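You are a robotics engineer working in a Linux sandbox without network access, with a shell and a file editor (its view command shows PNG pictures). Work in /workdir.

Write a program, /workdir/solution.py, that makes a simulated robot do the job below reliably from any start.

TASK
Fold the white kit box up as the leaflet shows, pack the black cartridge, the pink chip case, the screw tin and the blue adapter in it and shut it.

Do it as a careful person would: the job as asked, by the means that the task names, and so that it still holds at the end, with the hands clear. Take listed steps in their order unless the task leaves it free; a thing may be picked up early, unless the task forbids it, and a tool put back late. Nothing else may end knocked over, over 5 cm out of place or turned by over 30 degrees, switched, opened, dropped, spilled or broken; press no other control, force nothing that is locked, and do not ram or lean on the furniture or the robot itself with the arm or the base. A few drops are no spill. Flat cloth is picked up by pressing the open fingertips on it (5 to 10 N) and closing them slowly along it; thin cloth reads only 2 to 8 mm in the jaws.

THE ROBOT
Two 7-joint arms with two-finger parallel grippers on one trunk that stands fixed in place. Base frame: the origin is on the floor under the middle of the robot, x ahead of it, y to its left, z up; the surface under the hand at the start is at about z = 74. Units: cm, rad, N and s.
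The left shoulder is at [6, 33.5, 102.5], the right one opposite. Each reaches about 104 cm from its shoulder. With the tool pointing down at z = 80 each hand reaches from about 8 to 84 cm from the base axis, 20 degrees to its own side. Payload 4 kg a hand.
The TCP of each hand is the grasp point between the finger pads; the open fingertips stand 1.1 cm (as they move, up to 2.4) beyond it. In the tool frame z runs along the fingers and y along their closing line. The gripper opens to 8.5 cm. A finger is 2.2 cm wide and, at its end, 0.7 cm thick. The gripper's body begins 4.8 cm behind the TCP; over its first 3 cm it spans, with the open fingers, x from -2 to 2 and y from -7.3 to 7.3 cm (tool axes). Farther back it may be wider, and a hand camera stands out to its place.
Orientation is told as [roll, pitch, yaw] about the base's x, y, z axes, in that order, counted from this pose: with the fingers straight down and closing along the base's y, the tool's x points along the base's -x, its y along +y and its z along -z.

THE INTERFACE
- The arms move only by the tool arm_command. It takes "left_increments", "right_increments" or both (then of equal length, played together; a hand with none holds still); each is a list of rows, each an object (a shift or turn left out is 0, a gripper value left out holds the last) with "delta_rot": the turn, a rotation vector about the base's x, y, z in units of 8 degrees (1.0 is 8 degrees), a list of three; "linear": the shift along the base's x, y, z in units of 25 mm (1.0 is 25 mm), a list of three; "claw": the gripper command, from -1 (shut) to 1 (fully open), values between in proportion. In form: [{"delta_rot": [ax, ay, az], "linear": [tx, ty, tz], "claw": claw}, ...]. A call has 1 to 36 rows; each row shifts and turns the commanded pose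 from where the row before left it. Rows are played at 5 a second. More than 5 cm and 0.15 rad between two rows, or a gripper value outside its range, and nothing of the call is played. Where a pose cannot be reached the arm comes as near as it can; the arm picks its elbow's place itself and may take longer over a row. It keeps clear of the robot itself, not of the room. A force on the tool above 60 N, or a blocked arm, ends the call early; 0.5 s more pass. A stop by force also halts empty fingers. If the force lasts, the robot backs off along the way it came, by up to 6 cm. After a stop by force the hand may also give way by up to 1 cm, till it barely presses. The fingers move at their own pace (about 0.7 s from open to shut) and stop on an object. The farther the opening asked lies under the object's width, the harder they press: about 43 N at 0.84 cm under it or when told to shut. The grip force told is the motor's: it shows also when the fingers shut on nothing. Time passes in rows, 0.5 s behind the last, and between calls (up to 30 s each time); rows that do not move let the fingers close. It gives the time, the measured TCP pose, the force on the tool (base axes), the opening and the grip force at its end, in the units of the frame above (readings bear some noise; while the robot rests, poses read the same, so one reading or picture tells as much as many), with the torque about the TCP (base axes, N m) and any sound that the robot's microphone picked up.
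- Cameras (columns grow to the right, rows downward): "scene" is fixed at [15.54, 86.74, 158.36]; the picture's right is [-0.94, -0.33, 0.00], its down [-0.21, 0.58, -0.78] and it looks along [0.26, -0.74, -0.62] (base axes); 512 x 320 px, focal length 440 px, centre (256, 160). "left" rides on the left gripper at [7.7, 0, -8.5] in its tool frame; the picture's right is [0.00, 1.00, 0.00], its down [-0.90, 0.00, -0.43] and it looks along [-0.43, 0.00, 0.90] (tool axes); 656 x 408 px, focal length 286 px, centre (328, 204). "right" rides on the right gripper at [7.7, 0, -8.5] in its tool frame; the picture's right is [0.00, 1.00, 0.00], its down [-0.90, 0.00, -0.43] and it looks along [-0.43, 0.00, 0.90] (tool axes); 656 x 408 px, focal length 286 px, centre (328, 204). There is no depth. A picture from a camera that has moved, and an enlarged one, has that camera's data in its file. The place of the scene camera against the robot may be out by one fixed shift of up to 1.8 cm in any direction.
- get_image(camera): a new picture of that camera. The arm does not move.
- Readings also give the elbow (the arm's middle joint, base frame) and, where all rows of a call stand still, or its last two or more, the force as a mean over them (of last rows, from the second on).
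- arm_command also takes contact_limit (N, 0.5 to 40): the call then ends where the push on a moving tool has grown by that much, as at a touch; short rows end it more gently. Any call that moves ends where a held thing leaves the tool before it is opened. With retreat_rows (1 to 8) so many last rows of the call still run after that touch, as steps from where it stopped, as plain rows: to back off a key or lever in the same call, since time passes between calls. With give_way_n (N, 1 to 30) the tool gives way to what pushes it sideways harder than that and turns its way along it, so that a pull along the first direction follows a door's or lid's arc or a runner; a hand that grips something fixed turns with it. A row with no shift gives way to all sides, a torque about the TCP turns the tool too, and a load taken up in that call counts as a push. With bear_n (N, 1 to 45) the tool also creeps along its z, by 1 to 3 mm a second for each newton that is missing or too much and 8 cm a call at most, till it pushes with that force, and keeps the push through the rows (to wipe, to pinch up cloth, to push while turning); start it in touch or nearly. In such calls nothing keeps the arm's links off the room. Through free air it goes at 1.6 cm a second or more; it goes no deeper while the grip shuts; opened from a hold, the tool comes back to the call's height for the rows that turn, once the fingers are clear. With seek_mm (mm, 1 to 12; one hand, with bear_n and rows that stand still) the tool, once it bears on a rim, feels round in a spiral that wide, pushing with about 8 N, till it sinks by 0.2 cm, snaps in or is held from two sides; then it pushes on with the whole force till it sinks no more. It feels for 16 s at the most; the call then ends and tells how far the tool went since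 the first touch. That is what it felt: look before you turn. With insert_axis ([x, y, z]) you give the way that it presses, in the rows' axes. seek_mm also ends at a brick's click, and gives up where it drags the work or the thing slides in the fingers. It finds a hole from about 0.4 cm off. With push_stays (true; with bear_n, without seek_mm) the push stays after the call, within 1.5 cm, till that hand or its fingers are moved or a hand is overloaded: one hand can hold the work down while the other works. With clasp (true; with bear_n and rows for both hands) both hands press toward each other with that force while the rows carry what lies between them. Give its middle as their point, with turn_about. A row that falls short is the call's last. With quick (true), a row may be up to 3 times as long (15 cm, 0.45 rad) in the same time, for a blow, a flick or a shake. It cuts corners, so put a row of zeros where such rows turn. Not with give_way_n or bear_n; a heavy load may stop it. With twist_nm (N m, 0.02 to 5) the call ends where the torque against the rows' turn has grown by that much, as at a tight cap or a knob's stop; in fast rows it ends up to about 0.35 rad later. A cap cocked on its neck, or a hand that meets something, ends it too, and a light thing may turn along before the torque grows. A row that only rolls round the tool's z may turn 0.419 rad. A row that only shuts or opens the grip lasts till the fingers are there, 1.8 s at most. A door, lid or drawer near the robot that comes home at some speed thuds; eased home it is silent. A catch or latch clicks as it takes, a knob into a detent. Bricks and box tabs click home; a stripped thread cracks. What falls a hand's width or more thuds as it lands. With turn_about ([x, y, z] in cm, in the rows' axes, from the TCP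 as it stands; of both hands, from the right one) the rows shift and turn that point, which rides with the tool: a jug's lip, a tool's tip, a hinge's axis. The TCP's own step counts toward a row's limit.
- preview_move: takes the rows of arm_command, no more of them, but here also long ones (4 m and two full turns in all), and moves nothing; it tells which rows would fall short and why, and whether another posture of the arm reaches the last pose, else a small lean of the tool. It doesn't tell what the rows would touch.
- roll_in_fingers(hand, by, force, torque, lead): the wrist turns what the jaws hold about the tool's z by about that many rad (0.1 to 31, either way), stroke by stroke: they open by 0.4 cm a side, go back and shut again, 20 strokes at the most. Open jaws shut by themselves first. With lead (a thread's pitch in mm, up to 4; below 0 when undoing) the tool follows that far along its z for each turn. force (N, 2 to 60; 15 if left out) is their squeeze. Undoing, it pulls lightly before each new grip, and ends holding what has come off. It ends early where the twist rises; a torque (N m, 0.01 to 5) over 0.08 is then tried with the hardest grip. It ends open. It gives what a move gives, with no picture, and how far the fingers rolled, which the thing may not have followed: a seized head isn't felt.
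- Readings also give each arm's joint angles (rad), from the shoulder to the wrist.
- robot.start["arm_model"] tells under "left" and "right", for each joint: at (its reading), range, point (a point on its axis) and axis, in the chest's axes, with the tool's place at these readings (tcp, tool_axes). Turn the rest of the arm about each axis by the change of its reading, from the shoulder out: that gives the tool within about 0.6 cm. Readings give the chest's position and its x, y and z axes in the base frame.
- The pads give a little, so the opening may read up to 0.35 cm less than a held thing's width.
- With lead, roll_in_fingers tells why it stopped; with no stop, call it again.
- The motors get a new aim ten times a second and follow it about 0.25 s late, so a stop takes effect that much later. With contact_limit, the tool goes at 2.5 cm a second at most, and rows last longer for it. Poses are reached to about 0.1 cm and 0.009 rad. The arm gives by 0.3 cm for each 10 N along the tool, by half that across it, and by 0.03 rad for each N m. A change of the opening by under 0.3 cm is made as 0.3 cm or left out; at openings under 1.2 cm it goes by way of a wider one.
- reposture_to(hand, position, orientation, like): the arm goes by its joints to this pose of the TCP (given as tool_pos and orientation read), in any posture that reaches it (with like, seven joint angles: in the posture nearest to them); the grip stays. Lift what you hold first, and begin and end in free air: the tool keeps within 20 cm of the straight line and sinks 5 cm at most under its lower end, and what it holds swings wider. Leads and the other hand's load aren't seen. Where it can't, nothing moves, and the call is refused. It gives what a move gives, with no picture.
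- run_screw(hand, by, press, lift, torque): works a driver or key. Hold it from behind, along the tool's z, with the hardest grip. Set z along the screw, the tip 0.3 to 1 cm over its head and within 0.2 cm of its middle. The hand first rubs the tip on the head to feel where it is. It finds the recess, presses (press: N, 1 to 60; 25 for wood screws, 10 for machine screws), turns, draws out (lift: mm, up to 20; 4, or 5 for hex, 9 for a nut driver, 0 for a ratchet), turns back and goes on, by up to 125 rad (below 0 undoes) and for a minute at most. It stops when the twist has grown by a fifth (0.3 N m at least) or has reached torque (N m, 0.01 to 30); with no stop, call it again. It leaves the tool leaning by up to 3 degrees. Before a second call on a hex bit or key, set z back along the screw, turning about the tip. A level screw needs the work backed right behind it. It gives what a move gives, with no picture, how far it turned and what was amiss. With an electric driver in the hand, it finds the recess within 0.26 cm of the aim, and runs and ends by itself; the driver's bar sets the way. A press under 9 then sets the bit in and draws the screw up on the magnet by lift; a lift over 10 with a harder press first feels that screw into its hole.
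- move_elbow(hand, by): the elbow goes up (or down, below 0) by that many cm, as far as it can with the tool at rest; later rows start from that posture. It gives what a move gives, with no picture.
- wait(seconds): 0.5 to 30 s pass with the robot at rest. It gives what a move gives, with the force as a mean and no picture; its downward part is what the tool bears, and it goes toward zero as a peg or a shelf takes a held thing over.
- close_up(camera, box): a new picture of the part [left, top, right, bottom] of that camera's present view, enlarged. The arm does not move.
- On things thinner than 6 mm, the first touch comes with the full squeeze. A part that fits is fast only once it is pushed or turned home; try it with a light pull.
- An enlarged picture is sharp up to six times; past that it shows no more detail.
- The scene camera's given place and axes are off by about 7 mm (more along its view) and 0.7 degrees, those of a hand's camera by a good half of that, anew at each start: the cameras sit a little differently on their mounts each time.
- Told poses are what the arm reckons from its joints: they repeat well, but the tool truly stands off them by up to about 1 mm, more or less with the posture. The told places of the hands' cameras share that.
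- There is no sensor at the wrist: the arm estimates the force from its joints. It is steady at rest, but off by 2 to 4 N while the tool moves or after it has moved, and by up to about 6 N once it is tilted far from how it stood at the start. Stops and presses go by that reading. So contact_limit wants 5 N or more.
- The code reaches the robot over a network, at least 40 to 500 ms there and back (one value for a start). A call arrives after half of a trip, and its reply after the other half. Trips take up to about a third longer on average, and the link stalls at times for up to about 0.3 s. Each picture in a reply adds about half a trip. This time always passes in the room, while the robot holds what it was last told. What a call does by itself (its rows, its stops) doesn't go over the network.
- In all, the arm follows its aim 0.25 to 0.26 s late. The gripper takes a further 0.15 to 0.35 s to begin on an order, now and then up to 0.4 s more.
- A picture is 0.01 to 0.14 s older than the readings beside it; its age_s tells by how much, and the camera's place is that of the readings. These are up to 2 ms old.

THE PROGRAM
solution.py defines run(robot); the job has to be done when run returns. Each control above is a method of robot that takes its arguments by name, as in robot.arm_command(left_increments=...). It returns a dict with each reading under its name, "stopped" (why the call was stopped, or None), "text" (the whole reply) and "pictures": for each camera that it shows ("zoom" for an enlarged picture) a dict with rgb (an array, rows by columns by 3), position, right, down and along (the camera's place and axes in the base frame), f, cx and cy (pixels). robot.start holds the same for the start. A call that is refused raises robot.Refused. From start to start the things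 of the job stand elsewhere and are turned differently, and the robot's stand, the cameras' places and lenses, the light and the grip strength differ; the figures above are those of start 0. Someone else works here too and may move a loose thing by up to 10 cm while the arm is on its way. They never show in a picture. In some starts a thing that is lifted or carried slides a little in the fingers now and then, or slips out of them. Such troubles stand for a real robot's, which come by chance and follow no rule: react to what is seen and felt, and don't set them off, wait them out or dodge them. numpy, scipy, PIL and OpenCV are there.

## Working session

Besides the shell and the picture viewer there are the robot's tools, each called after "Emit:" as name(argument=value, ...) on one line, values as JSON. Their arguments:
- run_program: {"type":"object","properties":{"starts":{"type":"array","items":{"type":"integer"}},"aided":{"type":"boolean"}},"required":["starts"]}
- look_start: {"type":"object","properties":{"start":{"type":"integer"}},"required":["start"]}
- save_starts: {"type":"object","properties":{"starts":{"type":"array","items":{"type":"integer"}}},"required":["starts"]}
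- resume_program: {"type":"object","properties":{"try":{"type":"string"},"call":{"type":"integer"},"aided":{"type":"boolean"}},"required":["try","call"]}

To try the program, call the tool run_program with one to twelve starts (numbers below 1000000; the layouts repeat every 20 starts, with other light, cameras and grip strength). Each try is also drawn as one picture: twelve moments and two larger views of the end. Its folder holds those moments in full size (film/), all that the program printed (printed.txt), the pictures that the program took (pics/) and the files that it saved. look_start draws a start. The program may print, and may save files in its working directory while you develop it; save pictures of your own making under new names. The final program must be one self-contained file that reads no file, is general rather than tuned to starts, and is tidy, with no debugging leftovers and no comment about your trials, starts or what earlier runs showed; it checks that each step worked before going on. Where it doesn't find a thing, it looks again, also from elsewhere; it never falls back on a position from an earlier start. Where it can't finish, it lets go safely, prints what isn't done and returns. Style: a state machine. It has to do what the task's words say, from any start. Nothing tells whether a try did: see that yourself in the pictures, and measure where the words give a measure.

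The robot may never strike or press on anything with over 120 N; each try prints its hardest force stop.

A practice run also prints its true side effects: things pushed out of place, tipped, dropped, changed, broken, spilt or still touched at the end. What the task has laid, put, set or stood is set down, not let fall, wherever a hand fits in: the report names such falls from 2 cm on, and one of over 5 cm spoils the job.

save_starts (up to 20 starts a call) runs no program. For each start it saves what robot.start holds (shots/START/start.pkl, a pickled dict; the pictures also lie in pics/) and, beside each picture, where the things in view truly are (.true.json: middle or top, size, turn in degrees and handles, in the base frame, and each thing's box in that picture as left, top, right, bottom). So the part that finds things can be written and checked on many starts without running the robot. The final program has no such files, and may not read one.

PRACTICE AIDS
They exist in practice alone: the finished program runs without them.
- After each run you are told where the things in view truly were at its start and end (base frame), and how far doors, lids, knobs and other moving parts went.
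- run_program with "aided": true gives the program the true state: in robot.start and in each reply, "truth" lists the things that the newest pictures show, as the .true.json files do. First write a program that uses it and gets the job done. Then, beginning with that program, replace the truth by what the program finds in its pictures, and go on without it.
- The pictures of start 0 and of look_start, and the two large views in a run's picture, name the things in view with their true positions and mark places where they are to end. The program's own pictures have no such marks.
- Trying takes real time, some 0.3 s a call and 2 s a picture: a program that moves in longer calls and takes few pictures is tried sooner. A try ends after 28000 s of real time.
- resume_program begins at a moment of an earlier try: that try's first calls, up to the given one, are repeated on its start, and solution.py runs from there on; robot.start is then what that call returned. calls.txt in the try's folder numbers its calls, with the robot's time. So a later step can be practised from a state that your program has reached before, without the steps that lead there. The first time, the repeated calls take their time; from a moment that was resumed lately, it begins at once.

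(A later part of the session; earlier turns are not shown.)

Emit:
run_program(starts=[1,3,4,5,8,9,12,14], aided=true)

```text
start 1: the program ran to its end; ended at 258 s after 150 calls; force stops 0; side effects: none; picture: runs/046_start1/film.png
truly, at the start (base frame, cm): white kit box middle [48.1, 2.3, 74.1], turned -125.0 degrees; black cartridge middle [74.3, 20.2, 74.9], turned 146.0 degrees; white kit box inside top [48.2, 2.2, 74.3], turned -125.0 degrees; pink chip case middle [52.9, 23.6, 75.0], turned -84.0 degrees; screw tin middle [49.2, -18.5, 75.0], turned 178.0 degrees; blue adapter middle [41.7, -22.3, 74.8], turned -99.0 degrees; white kit box right back ear middle [49.8, -12.0, 74.1], turned to 0.0 degrees (shut 90.0, open 0.0); white kit box right lid wing middle [58.0, -16.5, 74.1], turned to 0.0 degrees (shut 90.0, open 0.0); white kit box back wall middle [55.9, -3.2, 74.1], turned to -0.0 degrees (shut 90.0, open 0.0); white kit box right side middle [41.9, -6.6, 74.1], turned to 0.0 degrees (shut 90.0, open 0.0); white kit box lid middle [63.4, -8.3, 74.1], turned to 0.0 degrees (shut 90.0, open 0.0); white kit box left front ear middle [46.2, 16.7, 74.1], turned to -0.0 degrees (shut 90.0, open 0.0); joystick cover middle [54.5, -38.0, 76.3], turned -88.0 degrees; fire button middle [42.5, -34.5, 75.4], turned -90.0 degrees; white kit box lid flap middle [70.5, -13.2, 74.1], turned to 0.0 degrees (shut 90.0, open 0.0); white kit box left side middle [54.2, 11.2, 74.1], turned to 0.0 degrees (shut 90.0, open 0.0)
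truly, at the end (base frame, cm): white kit box middle [48.5, 2.9, 74.1], turned -124.0 degrees; black cartridge middle [74.3, 20.2, 74.9], turned 146.0 degrees; white kit box inside top [48.6, 2.8, 74.3], turned -124.0 degrees; pink chip case middle [52.9, 23.6, 75.0], turned -84.0 degrees; blue adapter middle [41.7, -22.3, 74.8], turned -99.0 degrees; white kit box inner wall middle [41.9, 7.3, 78.7], turned to 61.8 degrees (shut 90.0, open 0.0); white kit box wall top middle [40.2, 8.5, 77.8], turned to 52.9 degrees (shut 90.0, open 0.0); white kit box right back ear middle [51.0, -6.7, 76.5], turned to 80.5 degrees (shut 90.0, open 0.0); white kit box left back ear middle [58.3, 4.1, 76.5], turned to 80.8 degrees (shut 90.0, open 0.0); white kit box front wall middle [41.2, 7.8, 75.8], turned to 51.2 degrees (shut 90.0, open 0.0); white kit box right side middle [43.5, -4.5, 76.3], turned to 84.4 degrees (shut 90.0, open 0.0); white kit box left side middle [53.4, 10.2, 76.3], turned to 84.4 degrees (shut 90.0, open 0.0); white kit box right front ear middle [38.9, 1.9, 76.5], turned to 82.7 degrees (shut 90.0, open 0.0); white kit box left front ear middle [45.8, 12.2, 76.5], turned to 82.7 degrees (shut 90.0, open 0.0); white kit box back wall middle [56.4, -2.5, 74.2], turned to 0.0 degrees (shut 90.0, open 0.0); white kit box lid middle [63.9, -7.6, 74.2], turned to -0.0 degrees (shut 90.0, open 0.0)
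truly, parts that move: white kit box right back ear turns from 90 (shut) to 0 (open) degrees: 0 at the start, -23.8 to 145.6 on the way, 80.5 at the end; white kit box right lid wing turns from 90 (shut) to 0 (open) degrees: 0 at the start, 0 to 0 on the way, -0 at the end; white kit box back wall turns from 90 (shut) to 0 (open) degrees: -0 at the start, -0 to 0.7 on the way, 0 at the end; white kit box right side turns from 90 (shut) to 0 (open) degrees: 0 at the start, 0 to 144.7 on the way, 84.4 at the end; white kit box lid turns from 90 (shut) to 0 (open) degrees: 0 at the start, -0.1 to 0 on the way, -0 at the end; white kit box left front ear turns from 90 (shut) to 0 (open) degrees: -0 at the start, -21.6 to 145.1 on the way, 82.7 at the end; white kit box lid flap turns from 90 (shut) to 0 (open) degrees: 0 at the start, 0 to 0 on the way, -0 at the end; white kit box left side turns from 90 (shut) to 0 (open) degrees: 0 at the start, 0 to 143.9 on the way, 84.4 at the end
roll the front wall: the edge of the blank is not where it was seen
roll the front wall: the edge of the blank is not where it was seen
roll the front wall: the edge of the blank is not where it was seen
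Not done: gave up at 'roll the front wall'. The next step would be to roll the front wall; not packed: black cartridge, pink chip case, screw tin, blue adapter; the lid is not shut.
calls 150 clock 258.5

start 3: the program ran to its end; ended at 604 s after 319 calls; force stops 0; side effects: none; picture: runs/046_start3/film.png
truly, at the start (base frame, cm): white kit box middle [46.3, -1.2, 74.1], turned -83.0 degrees; black cartridge middle [62.5, 24.1, 74.9], turned 18.0 degrees; white kit box inside top [46.4, -1.2, 74.3], turned -83.0 degrees; pink chip case middle [46.8, 18.6, 75.0], turned -139.0 degrees; screw tin middle [61.7, -18.1, 75.0], turned -139.0 degrees; blue adapter middle [38.3, -22.3, 74.8], turned -29.0 degrees; white kit box right side middle [47.5, -12.0, 74.1], turned to 0.0 degrees (shut 90.0, open 0.0); white kit box right back ear middle [56.9, -10.9, 74.1], turned to 0.0 degrees (shut 90.0, open 0.0); white kit box right front ear middle [37.8, -13.1, 74.1], turned to -0.0 degrees (shut 90.0, open 0.0); joystick cover middle [49.5, -43.0, 76.3], turned -88.0 degrees; white kit box left back ear middle [54.5, 10.6, 74.1], turned to 0.0 degrees (shut 90.0, open 0.0); white kit box left side middle [45.0, 9.5, 74.1], turned to 0.0 degrees (shut 90.0, open 0.0); white kit box right lid wing middle [66.2, -8.8, 74.1], turned to 0.0 degrees (shut 90.0, open 0.0); fire button middle [37.5, -39.5, 75.4], turned -90.0 degrees; white kit box back wall middle [55.8, -0.1, 74.1], turned to -0.0 degrees (shut 90.0, open 0.0); white kit box front wall middle [36.7, -2.3, 74.1], turned to -0.0 degrees (shut 90.0, open 0.0)
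truly, at the end (base frame, cm): white kit box inside top [40.1, 0.8, 74.3], turned -70.0 degrees; white kit box wall top middle [33.3, -1.7, 78.5], turned to 85.2 degrees (shut 90.0, open 0.0); white kit box lid middle [40.5, 1.0, 78.3], turned to 92.7 degrees (shut 90.0, open 0.0); white kit box back wall middle [46.9, 3.3, 76.3], turned to 88.5 degrees (shut 90.0, open 0.0); white kit box lid flap middle [34.0, -1.5, 76.4], turned to 87.2 degrees (shut 90.0, open 0.0); white kit box inner wall middle [33.6, -1.6, 76.4], turned to 93.8 degrees (shut 90.0, open 0.0); white kit box front wall middle [33.0, -1.9, 76.3], turned to 89.3 degrees (shut 90.0, open 0.0); white kit box left lid wing middle [37.5, 8.4, 76.7], turned to 94.4 degrees (shut 90.0, open 0.0); white kit box right lid wing middle [43.1, -6.7, 76.7], turned to 93.8 degrees (shut 90.0, open 0.0); white kit box left side middle [36.9, 8.9, 76.3], turned to 89.2 degrees (shut 90.0, open 0.0); white kit box right side middle [43.0, -7.4, 76.3], turned to 89.2 degrees (shut 90.0, open 0.0); leaflet middle [88.6, 6.9, 87.3], turned -81.0 degrees; fire button middle [37.5, -39.5, 75.4], turned -90.0 degrees
truly, parts that move: white kit box right side turns from 90 (shut) to 0 (open) degrees: 0 at the start, 0 to 145.9 on the way, 89.2 at the end; white kit box right back ear turns from 90 (shut) to 0 (open) degrees: 0 at the start, -27.3 to 148 on the way, 89.4 at the end; white kit box right front ear turns from 90 (shut) to 0 (open) degrees: -0 at the start, -27.3 to 145.4 on the way, 89.5 at the end; white kit box left back ear turns from 90 (shut) to 0 (open) degrees: 0 at the start, -27.9 to 144.5 on the way, 89.4 at the end; white kit box left side turns from 90 (shut) to 0 (open) degrees: 0 at the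 start, 0 to 146.6 on the way, 89.2 at the end; white kit box right lid wing turns from 90 (shut) to 0 (open) degrees: 0 at the start, 0 to 165.9 on the way, 93.8 at the end; white kit box back wall turns from 90 (shut) to 0 (open) degrees: -0 at the start, -0.1 to 90.6 on the way, 88.5 at the end; white kit box front wall turns from 90 (shut) to 0 (open) degrees: -0 at the start, -0.1 to 90.7 on the way, 89.3 at the end
The box is folded, packed and shut.
calls 319 clock 604.2

start 4: the program ran to its end; ended at 582 s after 289 calls; force stops 0; side effects: none; picture: runs/046_start4/film.png
truly, at the start (base frame, cm): white kit box middle [44.4, 4.5, 74.1], turned -88.0 degrees; black cartridge middle [71.3, 33.9, 74.9], turned 173.0 degrees; white kit box inside top [44.6, 4.5, 74.3], turned -88.0 degrees; pink chip case middle [64.7, 25.0, 75.0], turned -37.0 degrees; screw tin middle [61.4, -12.4, 75.0], turned -100.0 degrees; blue adapter middle [40.3, -19.2, 74.8], turned -72.0 degrees; white kit box right side middle [44.8, -6.3, 74.1], turned to 0.0 degrees (shut 90.0, open 0.0); white kit box left back ear middle [53.6, 15.6, 74.1], turned to 0.0 degrees (shut 90.0, open 0.0); white kit box left side middle [44.1, 15.3, 74.1], turned to 0.0 degrees (shut 90.0, open 0.0); white kit box right back ear middle [54.3, -5.9, 74.1], turned to 0.0 degrees (shut 90.0, open 0.0); white kit box right front ear middle [35.0, -6.6, 74.1], turned to -0.0 degrees (shut 90.0, open 0.0); white kit box left lid wing middle [63.0, 15.0, 74.1], turned to 0.0 degrees (shut 90.0, open 0.0); white kit box left front ear middle [34.3, 15.0, 74.1], turned to -0.0 degrees (shut 90.0, open 0.0); white kit box back wall middle [54.0, 4.9, 74.1], turned to -0.0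 degrees (shut 90.0, open 0.0); white kit box front wall middle [34.9, 4.2, 74.1], turned to -0.0 degrees (shut 90.0, open 0.0); white kit box wall top middle [32.4, 4.1, 74.1], turned to -0.0 degrees (shut 90.0, open 0.0)
truly, at the end (base frame, cm): white kit box inside top [40.6, 4.9, 74.3], turned -73.0 degrees; white kit box wall top middle [33.7, 2.8, 78.5], turned to 86.4 degrees (shut 90.0, open 0.0); white kit box lid middle [41.1, 5.0, 78.2], turned to 93.9 degrees (shut 90.0, open 0.0); white kit box inner wall middle [34.0, 2.9, 76.4], turned to 92.7 degrees (shut 90.0, open 0.0); white kit box front wall middle [33.3, 2.7, 76.3], turned to 89.3 degrees (shut 90.0, open 0.0); white kit box lid flap middle [34.4, 3.1, 76.3], turned to 85.7 degrees (shut 90.0, open 0.0); white kit box back wall middle [47.7, 7.0, 76.3], turned to 87.7 degrees (shut 90.0, open 0.0); white kit box left lid wing middle [38.6, 12.7, 76.6], turned to 96.0 degrees (shut 90.0, open 0.0); white kit box right lid wing middle [43.2, -2.8, 76.6], turned to 94.2 degrees (shut 90.0, open 0.0); white kit box left side middle [38.0, 13.2, 76.3], turned to 89.4 degrees (shut 90.0, open 0.0); white kit box right side middle [43.0, -3.5, 76.3], turned to 89.4 degrees (shut 90.0, open 0.0); leaflet middle [86.4, 3.8, 87.3], turned -96.0 degrees; fire button middle [37.5, -29.5, 75.4], turned -90.0 degrees; joystick cover middle [49.5, -33.0, 76.3], turned -88.0 degrees
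truly, parts that move: white kit box right side turns from 90 (shut) to 0 (open) degrees: 0 at the start, 0 to 146 on the way, 89.4 at the end; white kit box left back ear turns from 90 (shut) to 0 (open) degrees: 0 at the start, -27.9 to 146.1 on the way, 89.4 at the end; white kit box left side turns from 90 (shut) to 0 (open) degrees: 0 at the start, 0 to 146.5 on the way, 89.4 at the end; white kit box right back ear turns from 90 (shut) to 0 (open) degrees: 0 at the start, -27.5 to 146.3 on the way, 89.4 at the end; white kit box right front ear turns from 90 (shut) to 0 (open) degrees: -0 at the start, -27.6 to 145 on the way, 89.5 at the end; white kit box left lid wing turns from 90 (shut) to 0 (open) degrees: 0 at the start, 0 to 169.2 on the way, 96 at the end; white kit box left front ear turns from 90 (shut) to 0 (open) degrees: -0 at the start, -27.9 to 147.3 on the way, 89.5 at the end; white kit box back wall turns from 90 (shut) to 0 (open) degrees: -0 at the start, -0.2 to 90.6 on the way, 87.7 at the end
The box is folded, packed and shut.
calls 289 clock 582.2

start 5: the program ran to its end; ended at 365 s after 187 calls; force stops 0; side effects: none; picture: runs/046_start5/film.png
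truly, at the start (base frame, cm): white kit box middle [42.6, -6.8, 74.1], turned -79.0 degrees; black cartridge middle [38.6, 26.4, 74.9], turned -78.0 degrees; white kit box inside top [42.8, -6.8, 74.3], turned -79.0 degrees; pink chip case middle [54.4, 14.9, 75.0], turned 83.0 degrees; screw tin middle [51.4, -25.5, 75.0], turned 44.0 degrees; blue adapter middle [44.1, -25.9, 74.8], turned 17.0 degrees; white kit box left back ear middle [49.8, 5.6, 74.1], turned to 0.0 degrees (shut 90.0, open 0.0); white kit box left side middle [40.5, 3.8, 74.1], turned to 0.0 degrees (shut 90.0, open 0.0); white kit box right side middle [44.7, -17.4, 74.1], turned to 0.0 degrees (shut 90.0, open 0.0); white kit box right front ear middle [35.1, -19.3, 74.1], turned to -0.0 degrees (shut 90.0, open 0.0); white kit box right back ear middle [54.0, -15.5, 74.1], turned to 0.0 degrees (shut 90.0, open 0.0); white kit box left lid wing middle [59.2, 6.5, 74.1], turned to 0.0 degrees (shut 90.0, open 0.0); white kit box front wall middle [33.2, -8.7, 74.1], turned to -0.0 degrees (shut 90.0, open 0.0); white kit box left front ear middle [30.9, 1.9, 74.1], turned to -0.0 degrees (shut 90.0, open 0.0); white kit box wall top middle [30.8, -9.1, 74.1], turned to -0.0 degrees (shut 90.0, open 0.0); white kit box inner wall middle [28.4, -9.6, 74.1], turned to 0.0 degrees (shut 90.0, open 0.0)
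truly, at the end (base frame, cm): white kit box middle [37.1, -10.9, 74.2], turned -89.0 degrees; black cartridge middle [38.6, 26.4, 74.9], turned -78.0 degrees; white kit box inside top [37.2, -10.9, 74.3], turned -89.0 degrees; pink chip case middle [54.4, 14.9, 75.0], turned 83.0 degrees; screw tin middle [51.4, -25.5, 75.0], turned 44.0 degrees; blue adapter middle [42.3, -28.0, 74.8], turned 17.0 degrees; white kit box left lid wing middle [55.8, -2.4, 75.8], turned to 93.4 degrees (shut 90.0, open 0.0); white kit box lid middle [55.7, -10.5, 74.2], turned to 0.0 degrees (shut 90.0, open 0.0); white kit box left back ear middle [44.4, -4.5, 76.3], turned to 80.9 degrees (shut 90.0, open 0.0); white kit box back wall middle [46.6, -10.7, 74.2], turned to -0.1 degrees (shut 90.0, open 0.0); white kit box right lid wing middle [56.1, -18.6, 75.8], turned to 93.8 degrees (shut 90.0, open 0.0); white kit box right back ear middle [44.7, -17.0, 76.3], turned to 80.1 degrees (shut 90.0, open 0.0); white kit box lid flap middle [64.3, -10.3, 74.2], turned to 0.2 degrees (shut 90.0, open 0.0); white kit box left side middle [36.9, -2.3, 76.3], turned to 90.2 degrees (shut 90.0, open 0.0); white kit box right side middle [37.2, -19.5, 76.3], turned to 90.1 degrees (shut 90.0, open 0.0); white kit box wall top middle [30.0, -11.0, 78.5], turned to 86.7 degrees (shut 90.0, open 0.0)
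truly, parts that move: white kit box left back ear turns from 90 (shut) to 0 (open) degrees: 0 at the start, -27.9 to 145.7 on the way, 80.9 at the end; white kit box left side turns from 90 (shut) to 0 (open) degrees: 0 at the start, 0 to 146.5 on the way, 90.2 at the end; white kit box right side turns from 90 (shut) to 0 (open) degrees: 0 at the start, 0 to 146.9 on the way, 90.1 at the end; white kit box right front ear turns from 90 (shut) to 0 (open) degrees: -0 at the start, -28.9 to 143.7 on the way, 89.5 at the end; white kit box right back ear turns from 90 (shut) to 0 (open) degrees: 0 at the start, -28.8 to 144.3 on the way, 80.1 at the end; white kit box left lid wing turns from 90 (shut) to 0 (open) degrees: 0 at the start, 0 to 164.3 on the way, 93.4 at the end; white kit box front wall turns from 90 (shut) to 0 (open) degrees: -0 at the start, -0.2 to 90.7 on the way, 89.3 at the end; white kit box left front ear turns from 90 (shut) to 0 (open) degrees: -0 at the start, -27.9 to 146.2 on the way, 89.5 at the end
fold the flap: the left hand could not reach its pose
fold the flap: the left hand could not reach its pose
fold the flap: the left hand could not reach its pose
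fold the flap: the left hand could not reach its pose
Not done: gave up at 'fold the flap'. The next step would be to fold the flap; not packed: black cartridge, pink chip case, screw tin, blue adapter; the lid is not shut.
calls 187 clock 364.6

start 8: the program ran to its end; ended at 359 s after 161 calls; force stops 0; side effects: none; picture: runs/046_start8/film.png
truly, at the start (base frame, cm): white kit box middle [53.6, -8.6, 74.1], turned -110.0 degrees; black cartridge middle [52.4, 17.5, 74.9], turned -164.0 degrees; white kit box inside top [53.8, -8.6, 74.3], turned -110.0 degrees; pink chip case middle [72.5, 21.5, 75.0], turned -19.0 degrees; screw tin middle [62.7, -30.9, 75.0], turned -146.0 degrees; blue adapter middle [46.8, -35.5, 74.8], turned 154.0 degrees; white kit box right side middle [49.9, -18.7, 74.1], turned to 0.0 degrees (shut 90.0, open 0.0); white kit box left front ear middle [48.2, 5.0, 74.1], turned to -0.0 degrees (shut 90.0, open 0.0); white kit box right back ear middle [58.8, -22.0, 74.1], turned to 0.0 degrees (shut 90.0, open 0.0); white kit box right front ear middle [40.7, -15.3, 74.1], turned to -0.0 degrees (shut 90.0, open 0.0); white kit box left side middle [57.4, 1.6, 74.1], turned to 0.0 degrees (shut 90.0, open 0.0); fire button middle [47.5, -44.5, 75.4], turned -90.0 degrees; white kit box back wall middle [62.6, -11.9, 74.1], turned to -0.0 degrees (shut 90.0, open 0.0); white kit box right lid wing middle [68.0, -24.4, 74.1], turned to 0.0 degrees (shut 90.0, open 0.0); white kit box front wall middle [44.7, -5.2, 74.1], turned to -0.0 degrees (shut 90.0, open 0.0); white kit box wall top middle [42.3, -4.4, 74.1], turned to -0.0 degrees (shut 90.0, open 0.0)
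truly, at the end (base frame, cm): white kit box middle [46.7, -0.5, 74.2], turned -160.0 degrees; black cartridge middle [52.4, 17.5, 74.9], turned -164.0 degrees; white kit box inside top [46.8, -0.6, 74.3], turned -160.0 degrees; pink chip case middle [72.5, 21.5, 75.0], turned -19.0 degrees; screw tin middle [58.7, -36.0, 75.0], turned -147.0 degrees; blue adapter middle [46.8, -35.5, 74.8], turned 154.0 degrees; white kit box lid middle [53.1, -18.0, 74.2], turned to 0.0 degrees (shut 90.0, open 0.0); white kit box back wall middle [50.0, -9.5, 74.2], turned to -0.0 degrees (shut 90.0, open 0.0); white kit box right back ear middle [43.4, -9.6, 76.3], turned to 80.6 degrees (shut 90.0, open 0.0); white kit box left back ear middle [55.1, -5.3, 76.3], turned to 82.2 degrees (shut 90.0, open 0.0); white kit box left lid wing middle [62.4, -14.9, 74.2], turned to 0.0 degrees (shut 90.0, open 0.0); white kit box right lid wing middle [43.9, -21.6, 74.2], turned to 0.0 degrees (shut 90.0, open 0.0); white kit box lid flap middle [56.0, -26.1, 74.1], turned to 0.0 degrees (shut 90.0, open 0.0); white kit box right side middle [38.6, -3.4, 76.3], turned to 90.3 degrees (shut 90.0, open 0.0); white kit box left side middle [54.9, 2.5, 76.3], turned to 90.3 degrees (shut 90.0, open 0.0); white kit box wall top middle [44.3, 6.2, 78.5], turned to 85.4 degrees (shut 90.0, open 0.0)
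truly, parts that move: white kit box right side turns from 90 (shut) to 0 (open) degrees: 0 at the start, 0 to 144.7 on the way, 90.3 at the end; white kit box left front ear turns from 90 (shut) to 0 (open) degrees: -0 at the start, -22 to 146.9 on the way, 89.6 at the end; white kit box right back ear turns from 90 (shut) to 0 (open) degrees: 0 at the start, -23.9 to 144.2 on the way, 80.6 at the end; white kit box right front ear turns from 90 (shut) to 0 (open) degrees: -0 at the start, -24 to 145.1 on the way, 89.6 at the end; white kit box left side turns from 90 (shut) to 0 (open) degrees: 0 at the start, 0 to 144 on the way, 90.3 at the end; white kit box back wall turns from 90 (shut) to 0 (open) degrees: -0 at the start, -0 to 0.7 on the way, -0 at the end; white kit box right lid wing turns from 90 (shut) to 0 (open) degrees: 0 at the start, 0 to 0 on the way, 0 at the end; white kit box front wall turns from 90 (shut) to 0 (open) degrees: -0 at the start, -0.1 to 90.7 on the way, 89.3 at the end
fold a wing: the left hand could not reach its pose
fold a wing: the left hand could not reach its pose
fold a wing: the left hand could not reach its pose
fold a wing: the left hand could not reach its pose
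fold a wing: the left hand could not reach its pose
fold a wing: the left hand could not reach its pose
Not done: gave up at 'fold a wing'. The next step would be to fold a wing; not packed: black cartridge, pink chip case, screw tin, blue adapter; the lid is not shut.
calls 161 clock 358.5

start 9: the program ran to its end; ended at 204 s after 117 calls; force stops 0; side effects: none; picture: runs/046_start9/film.png
truly, at the start (base frame, cm): white kit box middle [37.9, -13.0, 74.1], turned -102.0 degrees; black cartridge middle [34.7, 15.0, 74.9], turned -150.0 degrees; white kit box inside top [38.0, -13.1, 74.3], turned -102.0 degrees; pink chip case middle [55.5, 3.3, 75.0], turned -135.0 degrees; screw tin middle [51.9, -35.4, 75.0], turned -144.0 degrees; blue adapter middle [29.5, -32.4, 74.8], turned 1.0 degrees; white kit box left side middle [40.2, -2.4, 74.1], turned to 0.0 degrees (shut 90.0, open 0.0); white kit box left front ear middle [30.6, -0.4, 74.1], turned to -0.0 degrees (shut 90.0, open 0.0); joystick cover middle [44.5, -48.0, 76.3], turned -88.0 degrees; white kit box left back ear middle [49.5, -4.5, 74.1], turned to 0.0 degrees (shut 90.0, open 0.0); white kit box front wall middle [28.5, -11.0, 74.1], turned to -0.0 degrees (shut 90.0, open 0.0); white kit box wall top middle [26.1, -10.4, 74.1], turned to -0.0 degrees (shut 90.0, open 0.0); leaflet middle [71.4, -68.0, 87.3], turned -90.0 degrees; white kit box inner wall middle [23.7, -9.9, 74.1], turned to 0.0 degrees (shut 90.0, open 0.0); white kit box back wall middle [47.2, -15.1, 74.1], turned to -0.0 degrees (shut 90.0, open 0.0); white kit box left lid wing middle [58.4, -7.5, 74.1], turned to 0.0 degrees (shut 90.0, open 0.0)
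truly, at the end (base frame, cm): white kit box middle [38.1, -12.7, 74.1], turned -103.0 degrees; black cartridge middle [34.7, 15.0, 74.9], turned -150.0 degrees; white kit box inside top [38.2, -12.8, 74.3], turned -103.0 degrees; pink chip case middle [55.5, 3.3, 75.0], turned -135.0 degrees; screw tin middle [51.9, -35.4, 75.0], turned -144.0 degrees; blue adapter middle [29.5, -32.4, 74.8], turned 1.0 degrees; white kit box right front ear middle [26.4, -19.6, 76.2], turned to -10.5 degrees (shut 90.0, open 0.0); white kit box left side middle [40.1, -4.1, 76.3], turned to 83.2 degrees (shut 90.0, open 0.0); white kit box right side middle [36.0, -21.4, 76.3], turned to 83.2 degrees (shut 90.0, open 0.0); white kit box left back ear middle [49.4, -5.8, 76.2], turned to -10.5 degrees (shut 90.0, open 0.0); white kit box left front ear middle [30.8, -1.3, 76.2], turned to -10.5 degrees (shut 90.0, open 0.0); white kit box back wall middle [47.4, -14.9, 74.2], turned to 0.0 degrees (shut 90.0, open 0.0); white kit box front wall middle [28.7, -10.5, 74.2], turned to 0.0 degrees (shut 90.0, open 0.0); white kit box right back ear middle [45.1, -24.0, 76.2], turned to -10.5 degrees (shut 90.0, open 0.0); white kit box wall top middle [26.3, -9.9, 74.2], turned to -0.0 degrees (shut 90.0, open 0.0); white kit box inner wall middle [23.9, -9.4, 74.2], turned to -0.0 degrees (shut 90.0, open 0.0)
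truly, parts that move: white kit box left side turns from 90 (shut) to 0 (open) degrees: 0 at the start, 0 to 146 on the way, 83.2 at the end; white kit box left front ear turns from 90 (shut) to 0 (open) degrees: -0 at the start, -27.4 to -0 on the way, -10.5 at the end; white kit box left back ear turns from 90 (shut) to 0 (open) degrees: 0 at the start, -27.4 to 0.1 on the way, -10.5 at the end; white kit box front wall turns from 90 (shut) to 0 (open) degrees: -0 at the start, -0 to -0 on the way, 0 at the end; white kit box wall top turns from 90 (shut) to 0 (open) degrees: -0 at the start, -0 to -0 on the way, -0 at the end; white kit box inner wall turns from 90 (shut) to 0 (open) degrees: 0 at the start, 0 to 0 on the way, -0 at the end; white kit box back wall turns from 90 (shut) to 0 (open) degrees: -0 at the start, -0 to 0.2 on the way, 0 at the end; white kit box left lid wing turns from 90 (shut) to 0 (open) degrees: 0 at the start, 0 to 0 on the way, 0 at the end
fold ears: the right hand could not reach its pose
fold ears: the right hand could not reach its pose
fold ears: the right hand could not reach its pose
fold ears: the right hand could not reach its pose
fold ears: the right hand could not reach its pose
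fold ears: the right hand could not reach its pose
Not done: gave up at 'fold ears'. The next step would be to fold ears; not packed: black cartridge, pink chip case, screw tin, blue adapter; the lid is not shut.
calls 117 clock 203.6

start 12: the program ran to its end; ended at 630 s after 306 calls; force stops 0; side effects: none; picture: runs/046_start12/film.png
truly, at the start (base frame, cm): white kit box middle [45.1, 3.5, 74.2], turned 9.0 degrees; black cartridge middle [68.0, 25.1, 74.9], turned 120.0 degrees; white kit box inside top [45.1, 3.6, 74.3], turned 9.0 degrees; pink chip case middle [60.6, 10.4, 75.0], turned 120.0 degrees; screw tin middle [64.7, -28.9, 75.0], turned 20.0 degrees; blue adapter middle [62.9, -13.9, 74.8], turned -59.0 degrees; white kit box right lid wing middle [51.8, 23.7, 74.1], turned to 0.0 degrees (shut 90.0, open 0.0); white kit box right back ear middle [54.3, 14.6, 74.2], turned to 0.0 degrees (shut 90.0, open 0.0); white kit box lid middle [42.2, 21.9, 74.1], turned to 0.1 degrees (shut 90.0, open 0.0); white kit box back wall middle [43.6, 12.9, 74.2], turned to -0.1 degrees (shut 90.0, open 0.0); white kit box lid flap middle [40.8, 30.4, 74.1], turned to 0.0 degrees (shut 90.0, open 0.0); white kit box right side middle [55.8, 5.2, 74.2], turned to -0.0 degrees (shut 90.0, open 0.0); white kit box left lid wing middle [32.4, 20.6, 74.1], turned to 0.0 degrees (shut 90.0, open 0.0); white kit box left back ear middle [33.0, 11.1, 74.2], turned to 0.0 degrees (shut 90.0, open 0.0); white kit box inner wall middle [47.4, -10.9, 74.2], turned to 0.0 degrees (shut 90.0, open 0.0); white kit box wall top middle [47.0, -8.4, 74.2], turned to 0.0 degrees (shut 90.0, open 0.0)
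truly, at the end (base frame, cm): white kit box inside top [46.6, 3.5, 74.3], turned 9.0 degrees; white kit box wall top middle [47.7, -3.7, 78.5], turned to 86.4 degrees (shut 90.0, open 0.0); white kit box lid middle [46.5, 3.8, 78.3], turned to 91.5 degrees (shut 90.0, open 0.0); white kit box lid flap middle [47.6, -3.0, 76.4], turned to 88.7 degrees (shut 90.0, open 0.0); white kit box inner wall middle [47.6, -3.4, 76.4], turned to 92.6 degrees (shut 90.0, open 0.0); white kit box back wall middle [45.5, 10.6, 76.3], turned to 89.9 degrees (shut 90.0, open 0.0); white kit box front wall middle [47.8, -4.1, 76.3], turned to 89.3 degrees (shut 90.0, open 0.0); white kit box left lid wing middle [38.5, 2.3, 76.7], turned to 92.1 degrees (shut 90.0, open 0.0); white kit box right lid wing middle [54.5, 4.8, 76.7], turned to 94.2 degrees (shut 90.0, open 0.0); white kit box left side middle [38.0, 2.0, 76.3], turned to 89.2 degrees (shut 90.0, open 0.0); white kit box right side middle [55.2, 4.6, 76.3], turned to 89.2 degrees (shut 90.0, open 0.0); leaflet middle [84.0, 2.6, 87.3], turned -92.0 degrees; joystick cover middle [49.5, -43.0, 76.3], turned -88.0 degrees
truly, parts that move: white kit box right lid wing turns from 90 (shut) to 0 (open) degrees: 0 at the start, 0 to 166.1 on the way, 94.2 at the end; white kit box right back ear turns from 90 (shut) to 0 (open) degrees: 0 at the start, -14.4 to 143.5 on the way, 89.5 at the end; white kit box lid turns from 90 (shut) to 0 (open) degrees: 0.1 at the start, -0.2 to 91.5 on the way, 91.5 at the end; white kit box back wall turns from 90 (shut) to 0 (open) degrees: -0.1 at the start, -0.1 to 90.8 on the way, 89.9 at the end; white kit box lid flap turns from 90 (shut) to 0 (open) degrees: 0 at the start, 0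 to 108.3 on the way, 88.7 at the end; white kit box right side turns from 90 (shut) to 0 (open) degrees: -0 at the start, -0 to 141.3 on the way, 89.2 at the end; white kit box left lid wing turns from 90 (shut) to 0 (open) degrees: 0 at the start, 0 to 162.2 on the way, 92.1 at the end; white kit box left back ear turns from 90 (shut) to 0 (open) degrees: 0 at the start, -20.9 to 146.4 on the way, 89.5 at the end
pack a part: a move was stopped (stopped in row 5 (right hand): the held thing left the tool; the commanded pose is now the measured one)
The box is folded, packed and shut.
calls 306 clock 629.4

start 14: the program ran to its end; ended at 373 s after 198 calls; force stops 0; side effects: none; picture: runs/046_start14/film.png
truly, at the start (base frame, cm): white kit box middle [51.9, -6.9, 74.1], turned -73.0 degrees; black cartridge middle [68.3, 19.9, 74.9], turned 141.0 degrees; white kit box inside top [52.1, -6.9, 74.3], turned -73.0 degrees; pink chip case middle [42.7, 12.7, 75.0], turned -37.0 degrees; screw tin middle [65.4, -38.7, 75.0], turned 109.0 degrees; blue adapter middle [57.6, -29.5, 74.8], turned -96.0 degrees; white kit box right front ear middle [45.8, -20.2, 74.1], turned to -0.0 degrees (shut 90.0, open 0.0); white kit box right side middle [55.2, -17.2, 74.1], turned to 0.0 degrees (shut 90.0, open 0.0); white kit box front wall middle [42.8, -9.8, 74.1], turned to -0.0 degrees (shut 90.0, open 0.0); white kit box wall top middle [40.4, -10.5, 74.1], turned to -0.0 degrees (shut 90.0, open 0.0); white kit box left side middle [48.7, 3.4, 74.1], turned to 0.0 degrees (shut 90.0, open 0.0); white kit box inner wall middle [38.1, -11.3, 74.1], turned to 0.0 degrees (shut 90.0, open 0.0); white kit box left front ear middle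 [39.4, 0.4, 74.1], turned to -0.0 degrees (shut 90.0, open 0.0); fire button middle [42.5, -44.5, 75.4], turned -90.0 degrees; white kit box right back ear middle [64.2, -14.4, 74.1], turned to 0.0 degrees (shut 90.0, open 0.0); white kit box left back ear middle [57.8, 6.2, 74.1], turned to 0.0 degrees (shut 90.0, open 0.0)
truly, at the end (base frame, cm): white kit box middle [52.7, -19.5, 74.2], turned -83.0 degrees; black cartridge middle [68.3, 19.9, 74.9], turned 141.0 degrees; white kit box inside top [52.9, -19.5, 74.3], turned -83.0 degrees; pink chip case middle [42.7, 12.7, 75.0], turned -37.0 degrees; screw tin middle [65.4, -38.7, 75.0], turned 109.0 degrees; blue adapter middle [73.7, -33.8, 74.8], turned -69.0 degrees; white kit box inner wall middle [38.9, -21.1, 76.7], turned to 13.3 degrees (shut 90.0, open 0.0); white kit box wall top middle [40.8, -20.9, 75.1], turned to 15.6 degrees (shut 90.0, open 0.0); white kit box front wall middle [43.2, -20.6, 74.6], turned to 11.2 degrees (shut 90.0, open 0.0); white kit box left front ear middle [44.5, -13.9, 76.9], turned to 80.4 degrees (shut 90.0, open 0.0); white kit box right front ear middle [45.9, -26.6, 76.6], turned to 79.0 degrees (shut 90.0, open 0.0); white kit box left back ear middle [59.3, -11.9, 76.8], turned to 81.0 degrees (shut 90.0, open 0.0); white kit box right back ear middle [60.9, -25.2, 76.6], turned to 80.4 degrees (shut 90.0, open 0.0); white kit box back wall middle [62.2, -18.4, 74.2], turned to -0.0 degrees (shut 90.0, open 0.0); white kit box right side middle [53.7, -28.4, 76.3], turned to 82.3 degrees (shut 90.0, open 0.0); white kit box left side middle [51.7, -10.4, 76.3], turned to 76.7 degrees (shut 90.0, open 0.0)
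truly, parts that move: white kit box right front ear turns from 90 (shut) to 0 (open) degrees: -0 at the start, -21.4 to 144 on the way, 79 at the end; white kit box right side turns from 90 (shut) to 0 (open) degrees: 0 at the start, 0 to 143.8 on the way, 82.3 at the end; white kit box front wall turns from 90 (shut) to 0 (open) degrees: -0 at the start, -0.2 to 26.3 on the way, 11.2 at the end; white kit box wall top turns from 90 (shut) to 0 (open) degrees: -0 at the start, -0 to 35.8 on the way, 15.6 at the end; white kit box left side turns from 90 (shut) to 0 (open) degrees: 0 at the start, 0 to 145.2 on the way, 76.7 at the end; white kit box inner wall turns from 90 (shut) to 0 (open) degrees: 0 at the start, -0.8 to 31 on the way, 13.3 at the end; white kit box left front ear turns from 90 (shut) to 0 (open) degrees: -0 at the start, -25.4 to 146.2 on the way, 80.4 at the end; white kit box right back ear turns from 90 (shut) to 0 (open) degrees: 0 at the start, -21.4 to 146 on the way, 80.4 at the end
roll the front wall: the left hand could not reach its pose
slide the box: the box is no longer where it was
roll the front wall: the edge of the front wall slips off the finger
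roll the front wall: the edge of the front wall slips off the finger
roll the front wall: the edge of the blank is not where it was seen
Not done: gave up at 'roll the front wall'. The next step would be to roll the front wall; not packed: black cartridge, pink chip case, screw tin, blue adapter; the lid is not shut.
calls 198 clock 373.0
```

```bash
cd /workdir; awk '/== roll the front/{c++} c==1' runs/046_start1/log.txt | cut -c1-230; for n in 5 8 9 14; do echo ---- $n; grep -m1 -B4 -A1 'could not reach' runs/046_start$n/log.txt | cut -c1-420; done
```

```text
== roll the front wall None #81 t=151
#82 L[-22.1 16.4 11.98|-3 1 1|j7 129] R[12.7 -13.0 11.96|0 -1 2|j7 -14] 
#83 L[-18.9 -0.1 11.94|-0 -1 1|j7 140] R[4.6 0.0 11.92|-0 -1 1|j7 -72] 
#86 L[-18.7 0.0 5.03|-1 0 -1] R[4.6 0.0 5.46|-1 -1 1] 
#87 L[-18.6 0.1 1.00|-1 -1 2] R[4.5 0.0 1.38|-1 -1 2] 
#88 L[-18.6 0.0 -0.02|-2 -0 8] R[4.5 -0.0 0.59|-2 -9 26] 
#90 L[-17.5 0.1 0.06|-12 -1 4] R[4.5 0.0 0.57|2 -9 29]  box(48.5 2.5 0.1 y-35)
#91 L[-17.4 0.1 0.01|-21 -2 8] R[4.7 0.2 0.55|8 -6 26] 
#92 L[-15.9 0.1 3.70|-10 1 3] R[4.8 0.2 0.55|8 -6 26]  F=4 T=27 I=15
#93 L[-18.7 0.0 0.01|-1 -1 1] R[4.8 0.2 0.57|-0 -6 28]  F=0 T=9 I=-0
#94 L[-17.2 -0.0 -0.00|-9 -3 2] R[4.8 0.2 0.56|5 -7 27] 
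#95 L[-16.0 0.0 2.63|-17 -1 8] R[4.9 0.2 0.55|5 -6 27]  T=31 I=14
#96 L[-12.8 0.0 4.00|-4 1 3] R[4.8 0.3 0.57|3 -6 27]  F=8 T=69 I=12
#97 L[-10.5 0.1 5.69|-4 -0 1] R[4.9 0.3 0.57|2 -6 27]  F=35 T=72 I=9
#98 L[-6.4 0.1 5.88|-4 0 4] R[4.8 0.3 0.57|-0 -6 28]  SL=78 SR=78 fl=92 fr=92 F=75
#99 L[-5.8 0.1 4.67|-1 -0 7] R[4.9 0.3 0.57|-0 -6 28]  SL=88 SR=88 fl=98 fr=97 F=78 T=89 I=12
#100 L[-2.9 -0.0 2.42|1 -1 7] R[4.9 0.3 0.57|-1 -6 28]  SL=91 SR=91 fl=93 fr=93 F=91 T=99 I=33
#101 L[-3.6 -0.1 1.21|5 -2 7] R[4.9 0.3 0.60|-7 -9 37]  fl=90 fr=90 I=56 box(48.9 2.4 0.1 y-34)
#102 L[-3.9 -0.0 1.18|15 0 2] R[4.8 0.3 0.61|-11 -10 37]  F=88 T=97 I=61
#103 L[-4.2 0.1 1.36|22 1 1] R[4.8 0.4 0.59|-14 -8 36]  T=94 I=65
#104 L[-4.7 0.1 1.72|26 2 6] R[4.7 0.5 0.58|-19 -8 36]  T=86 I=77
#105 L[-5.0 0.1 1.78|28 0 6] R[4.7 0.5 0.58|-21 -7 36]  T=76 I=93
#106 L[-5.4 0.1 1.78|28 -0 4] R[4.7 0.5 0.60|-21 -6 35]  T=70 I=106 box(48.7 2.8 0.1 y-34)
#107 L[-4.3 0.1 0.90|-1 1 1] R[4.7 0.6 0.58|-4 -1 26]  I=109
#108 L[-6.8 0.1 5.52|1 -1 -1] R[4.7 0.6 0.58|-4 -1 26] 
#109 L[-6.7 0.1 4.76|-5 -0 20] R[4.8 0.6 0.58|-4 -1 26]  SL=88 SR=88
#110 L[-6.8 0.1 8.06|-0 1 -0] R[4.8 0.6 0.57|-1 -0 24] 
#111 L[-6.8 0.1 12.04|0 1 -0|j7 145] R[4.5 -0.1 11.98|0 -2 2|j7 -61]  SL=85 SR=85 fl=83 fr=83 F=52 T=53 I=62
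---- 5
== fold the flap None #169 t=339
#170 L[16.8 22.2 12.02|3 0 -1|j7 89] R[18.5 -22.1 12.08|-1 -1 -0|j7 -14] 
#171 L[16.1 2.4 12.05|1 1 -0|j7 116] R[31.1 -0.2 12.18|0 -0 -0|j7 -24]    ! ['left hand out of reach, approached as far as the arm can: row 11 (row 11: the arm would meet the other arm; short by 2.3 cm and 0.0 rad)']
#172 L[16.1 2.2 12.04|1 2 0|j7 116] R[31.0 0.1 11.96|1 -2 0|j7 -24]    ! ['left hand out of reach, approached as far as the arm can: row 1 (row 1: the arm would meet the other arm; short by 2.3 cm and 0.0 rad)']
!!  the left hand could not reach its pose
== recover None #172 t=354
---- 8
#134 R[-13.9 10.5 11.99|-1 0 0|w3.79 0N|j7 -37] 
== fold a wing left #136 t=320
#137 L[17.4 -0.5 12.00|-1 0 -1|j7 101] R[20.2 13.7 11.96|-1 0 1|j7 -23]    ! ['left hand out of reach, approached as far as the arm can: row 24 (row 24: the arm would meet the other arm; short by 2.5 cm and 0.0 rad)']
#138 L[17.6 -0.6 11.98|-1 0 -1|j7 101] R[19.9 13.8 11.92|-0 0 1|j7 -24]    ! ['left hand out of reach, approached as far as the arm can: row 1 (row 1: the arm would meet the other arm; short by 2.5 cm and 0.0 rad)']
!!  the left hand could not reach its pose
== recover left #138 t=332
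---- 9
#54 L[-0.1 0.6 5.32|1 1 0] R[-0.0 -12.8 9.98|0 1 0] 
#55 L[-0.0 0.6 1.33|1 2 2] R[-0.1 -12.7 5.95|1 -1 0] 
#56 L[-0.0 0.5 0.70|-4 7 22] 
#58 L[-0.0 0.5 0.69|-5 7 24] R[-8.9 -12.0 7.59|0 -0 -0]    ! ['right hand out of reach, approached as far as the arm can: row 4 (row 4: joint 4 at its end (1 is at the shoulder); short by 1.5 cm and 0.017 rad)']
!!  the right hand could not reach its pose
== recover right #58 t=120
---- 14
#92 L[-18.8 0.0 0.08|1 -1 0] R[4.8 -0.0 0.59|-6 -4 25]  F=-0 T=2 I=-1
#93 L[-17.4 0.1 0.07|-6 -0 -0] R[4.8 -0.0 0.57|3 -2 22] 
#94 L[-16.5 0.0 2.75|-15 2 5] R[4.9 -0.0 0.57|5 -2 21]  T=22 I=16
#95 L[-14.6 -0.1 3.43|-4 -1 3] R[4.9 0.0 0.56|3 -3 22]  F=3 T=36 I=31   ! ['left hand out of reach, approached as far as the arm can: row 4 (row 4: the arm would meet the other arm; short by 0.5 cm and 0.0 rad)']
!!  the left hand could not reach its pose
== recover None #95 t=184
```

```bash
cd /workdir; awk '/== roll the front/{c++} c==1' runs/046_start3/log.txt | cut -c1-200 | sed -n 8,40p;  awk '/== roll the front/{c++} c==1' runs/046_start12/log.txt | cut -c1-200 | sed -n 20,33p; grep -h "out of reach" runs/046_start{3,4,12}/log.txt | cut -c1-330; grep -B8 -A5 '!!' runs/046_start12/log.txt | cut -c1-250
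```

```text
#90 L[4.7 -0.1 0.55|5 1 27] R[-17.4 0.0 0.04|-19 -2 6]  box(46.7 -1.3 0.1 y6)
#91 L[4.8 -0.1 0.56|5 1 26] R[-16.1 0.0 3.76|-11 -1 6]  F=6 T=24 I=15
#92 L[4.8 -0.1 0.57|-4 4 29] R[-18.7 0.0 0.02|-1 -2 1]  F=0 T=7 I=-0
#93 L[4.8 -0.1 0.57|3 1 27] R[-17.3 -0.0 -0.00|-10 1 2] 
#94 L[4.8 -0.1 0.57|4 1 27] R[-16.0 0.0 2.68|-17 -2 11]  T=30 I=15
#95 L[4.8 -0.1 0.57|1 2 28] R[-12.9 0.1 4.02|-4 -0 2]  F=9 T=66
#96 L[4.8 -0.2 0.57|-1 2 28] R[-10.5 0.0 5.68|-5 -1 2]  F=36 T=70 I=11
#97 L[4.8 -0.2 0.57|-4 3 29] R[-6.3 0.0 5.85|-2 -2 7]  fl=91 fr=92 F=76
#98 L[4.8 -0.2 0.57|-4 3 29] R[-5.8 0.0 4.63|-2 -3 8]  SL=88 SR=88 fl=94 fr=95 F=78 T=88 I=13
#99 L[4.8 -0.2 0.58|-4 3 30] R[-3.0 0.0 2.33|1 -1 7]  SL=90 SR=91 fl=92 fr=93 F=91 T=98 I=34
#100 L[4.9 -0.2 0.59|-13 5 40] R[-3.6 -0.0 1.18|4 -2 6]  fl=90 fr=90 I=56
#101 L[4.9 -0.2 0.60|-16 5 41] R[-3.9 -0.0 1.11|13 -2 6]  F=88 T=97 I=61
#102 L[4.9 -0.2 0.61|-20 7 41] R[-4.3 -0.1 1.19|19 -1 3]  T=84 I=80
#103 L[4.9 -0.3 0.58|-22 5 41] R[-5.1 -0.1 1.35|21 1 4]  T=70 I=107
#104 L[4.9 -0.3 0.59|-22 5 40] R[-5.3 -0.1 1.38|25 1 4]  T=72
#105 L[5.1 -0.4 0.59|-22 5 41] R[-5.3 -0.2 1.39|30 3 2] 
#106 L[5.1 -0.4 0.57|-3 -1 31] R[-4.3 -0.0 0.85|1 -1 2]  T=80 I=99   ! ['heard: click, click']
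#107 L[5.1 -0.4 0.57|-3 -1 30] R[-7.0 -0.0 5.52|-1 0 2] 
#108 L[5.1 -0.4 0.57|-3 -1 30] R[-6.8 -0.0 4.58|-2 -4 17]  F=91 T=85 I=94
#109 L[5.1 -0.4 0.57|1 -2 29] R[-6.9 -0.0 8.06|-3 -0 2] 
#110 L[4.5 0.1 12.00|-0 -2 1|j7 -39] R[-7.0 0.0 12.00|0 -2 3|j7 104] 
== move a part aside pink chip case #112 t=210
#113 L[2.3 19.8 11.96|1 -1 1|w7.84 0N|j7 87] R[-10.0 -29.2 11.95|-1 -2 2|j7 134] 
#114 L[2.3 19.8 7.01|1 -2 1|w7.84 0N] 
#116 L[2.3 19.9 3.77|3 -1 1|w7.84 0N] 
#117 L[2.4 19.9 0.49|1 -2 1|w7.84 0N] 
#118 L[2.3 19.8 0.70|1 -0 -0|w5.6 20N] 
#120 L[1.6 22.9 1.66|-0 -2 0|w5.6 19N]  pink(45.7 21.7 2.0 y-49)
#121 L[1.7 22.9 0.68|1 -1 4|w5.6 19N]  pink(45.8 21.6 1.0 y-49)
#122 L[1.7 22.9 0.26|1 -1 1|w6.4 0N] 
#123 L[1.6 22.9 3.50|-1 -2 -0|w6.4 0N] 
#124 L[1.7 22.9 11.98|2 -3 -2|w6.4 0N|j7 91] 
== slide the box [39.5  0.7 21. ] #125 t=230
#116 L[4.4 -0.3 0.61|-16 2 32] R[-4.3 -0.1 0.91|20 -1 1] 
#117 L[4.6 -0.3 0.60|-17 1 32] R[-4.9 -0.1 1.25|22 -0 4]  T=83 I=82
#118 L[4.9 -0.4 0.62|-16 0 32] R[-5.2 -0.1 1.27|25 1 6]  T=75 I=95
#119 L[5.0 -0.4 0.61|-18 1 32] R[-5.8 -0.1 1.26|23 1 6]  I=107
#120 L[5.0 -0.4 0.60|5 1 27] R[-4.5 -0.1 0.80|-1 1 1]  T=80 I=98   ! ['heard: click, click']
#121 L[5.0 -0.4 0.60|5 1 27] R[-7.2 -0.2 5.47|1 -0 1] 
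#122 L[5.0 -0.4 0.60|5 1 26] R[-7.0 -0.2 4.57|0 5 19]  F=91 T=86 I=93
#123 L[5.0 -0.4 0.59|10 2 28] R[-7.1 -0.2 7.95|0 1 -1] 
#124 L[4.7 -0.1 12.11|-1 -0 1|j7 -96] R[-7.1 -0.2 12.02|0 1 -0|j7 -103] 
== fold a wing left #126 t=257
#127 L[40.6 -4.8 12.06|-1 -0 0|j7 -16] R[-3.2 7.2 11.96|-1 -0 -1|j7 60] 
#128 L[20.0 -1.2 12.07|1 0 -0|j7 -30] R[19.8 13.5 11.92|-1 1 -1|j7 100] 
#131 L[20.0 -1.3 5.38|-0 -1 0] R[20.0 13.9 5.05|-1 1 1] 
#132 L[20.0 -1.3 1.40|1 -1 0] R[19.9 13.8 1.05|-1 1 1] 
#250 R[3.6 3.2 22.14|0 3 -1|w5.2 0N|j7 -116] 
== pack a part blue adapter #251 t=522
#252 L[29.4 -7.2 21.98|-0 1 1|w4.61 0N|j7 76] R[-19.6 -14.2 22.06|-0 2 -1|w5.53 0N|j7 17] 
#253 R[-19.6 -14.2 7.11|-1 0 -1|w5.53 0N] 
#255 R[-19.6 -14.1 3.87|2 -1 0|w5.53 0N] 
#256 R[-19.6 -14.1 0.56|-1 1 1|w5.53 0N] 
#257 R[-19.6 -14.2 0.76|-0 0 1|w3.4 33N] 
#259 R[-12.4 -14.3 1.66|1 1 -0|w2.39 0N]  blue(62.5 -10.8 0.8 y31)   ! ['stopped in row 5 (right hand): the held thing left the tool; the commanded pose is now the measured one']
!!  a move was stopped (stopped in row 5 (right hand): the held thing left the tool; the commanded pose is now the measured one)
== recover blue adapter #259 t=538
#260 R[-12.4 -14.3 3.55|-0 -1 -0|w2.45 0N] 
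#261 R[-12.4 -14.3 22.02|-0 0 -2|w2.45 0N|j7 10] 
== pack a part blue adapter #263 t=541
#264 L[29.3 -7.2 21.97|-0 -0 -0|w4.61 0N|j7 76] R[-16.6 -14.3 21.97|1 0 1|w5.6 0N|j7 13] 
```

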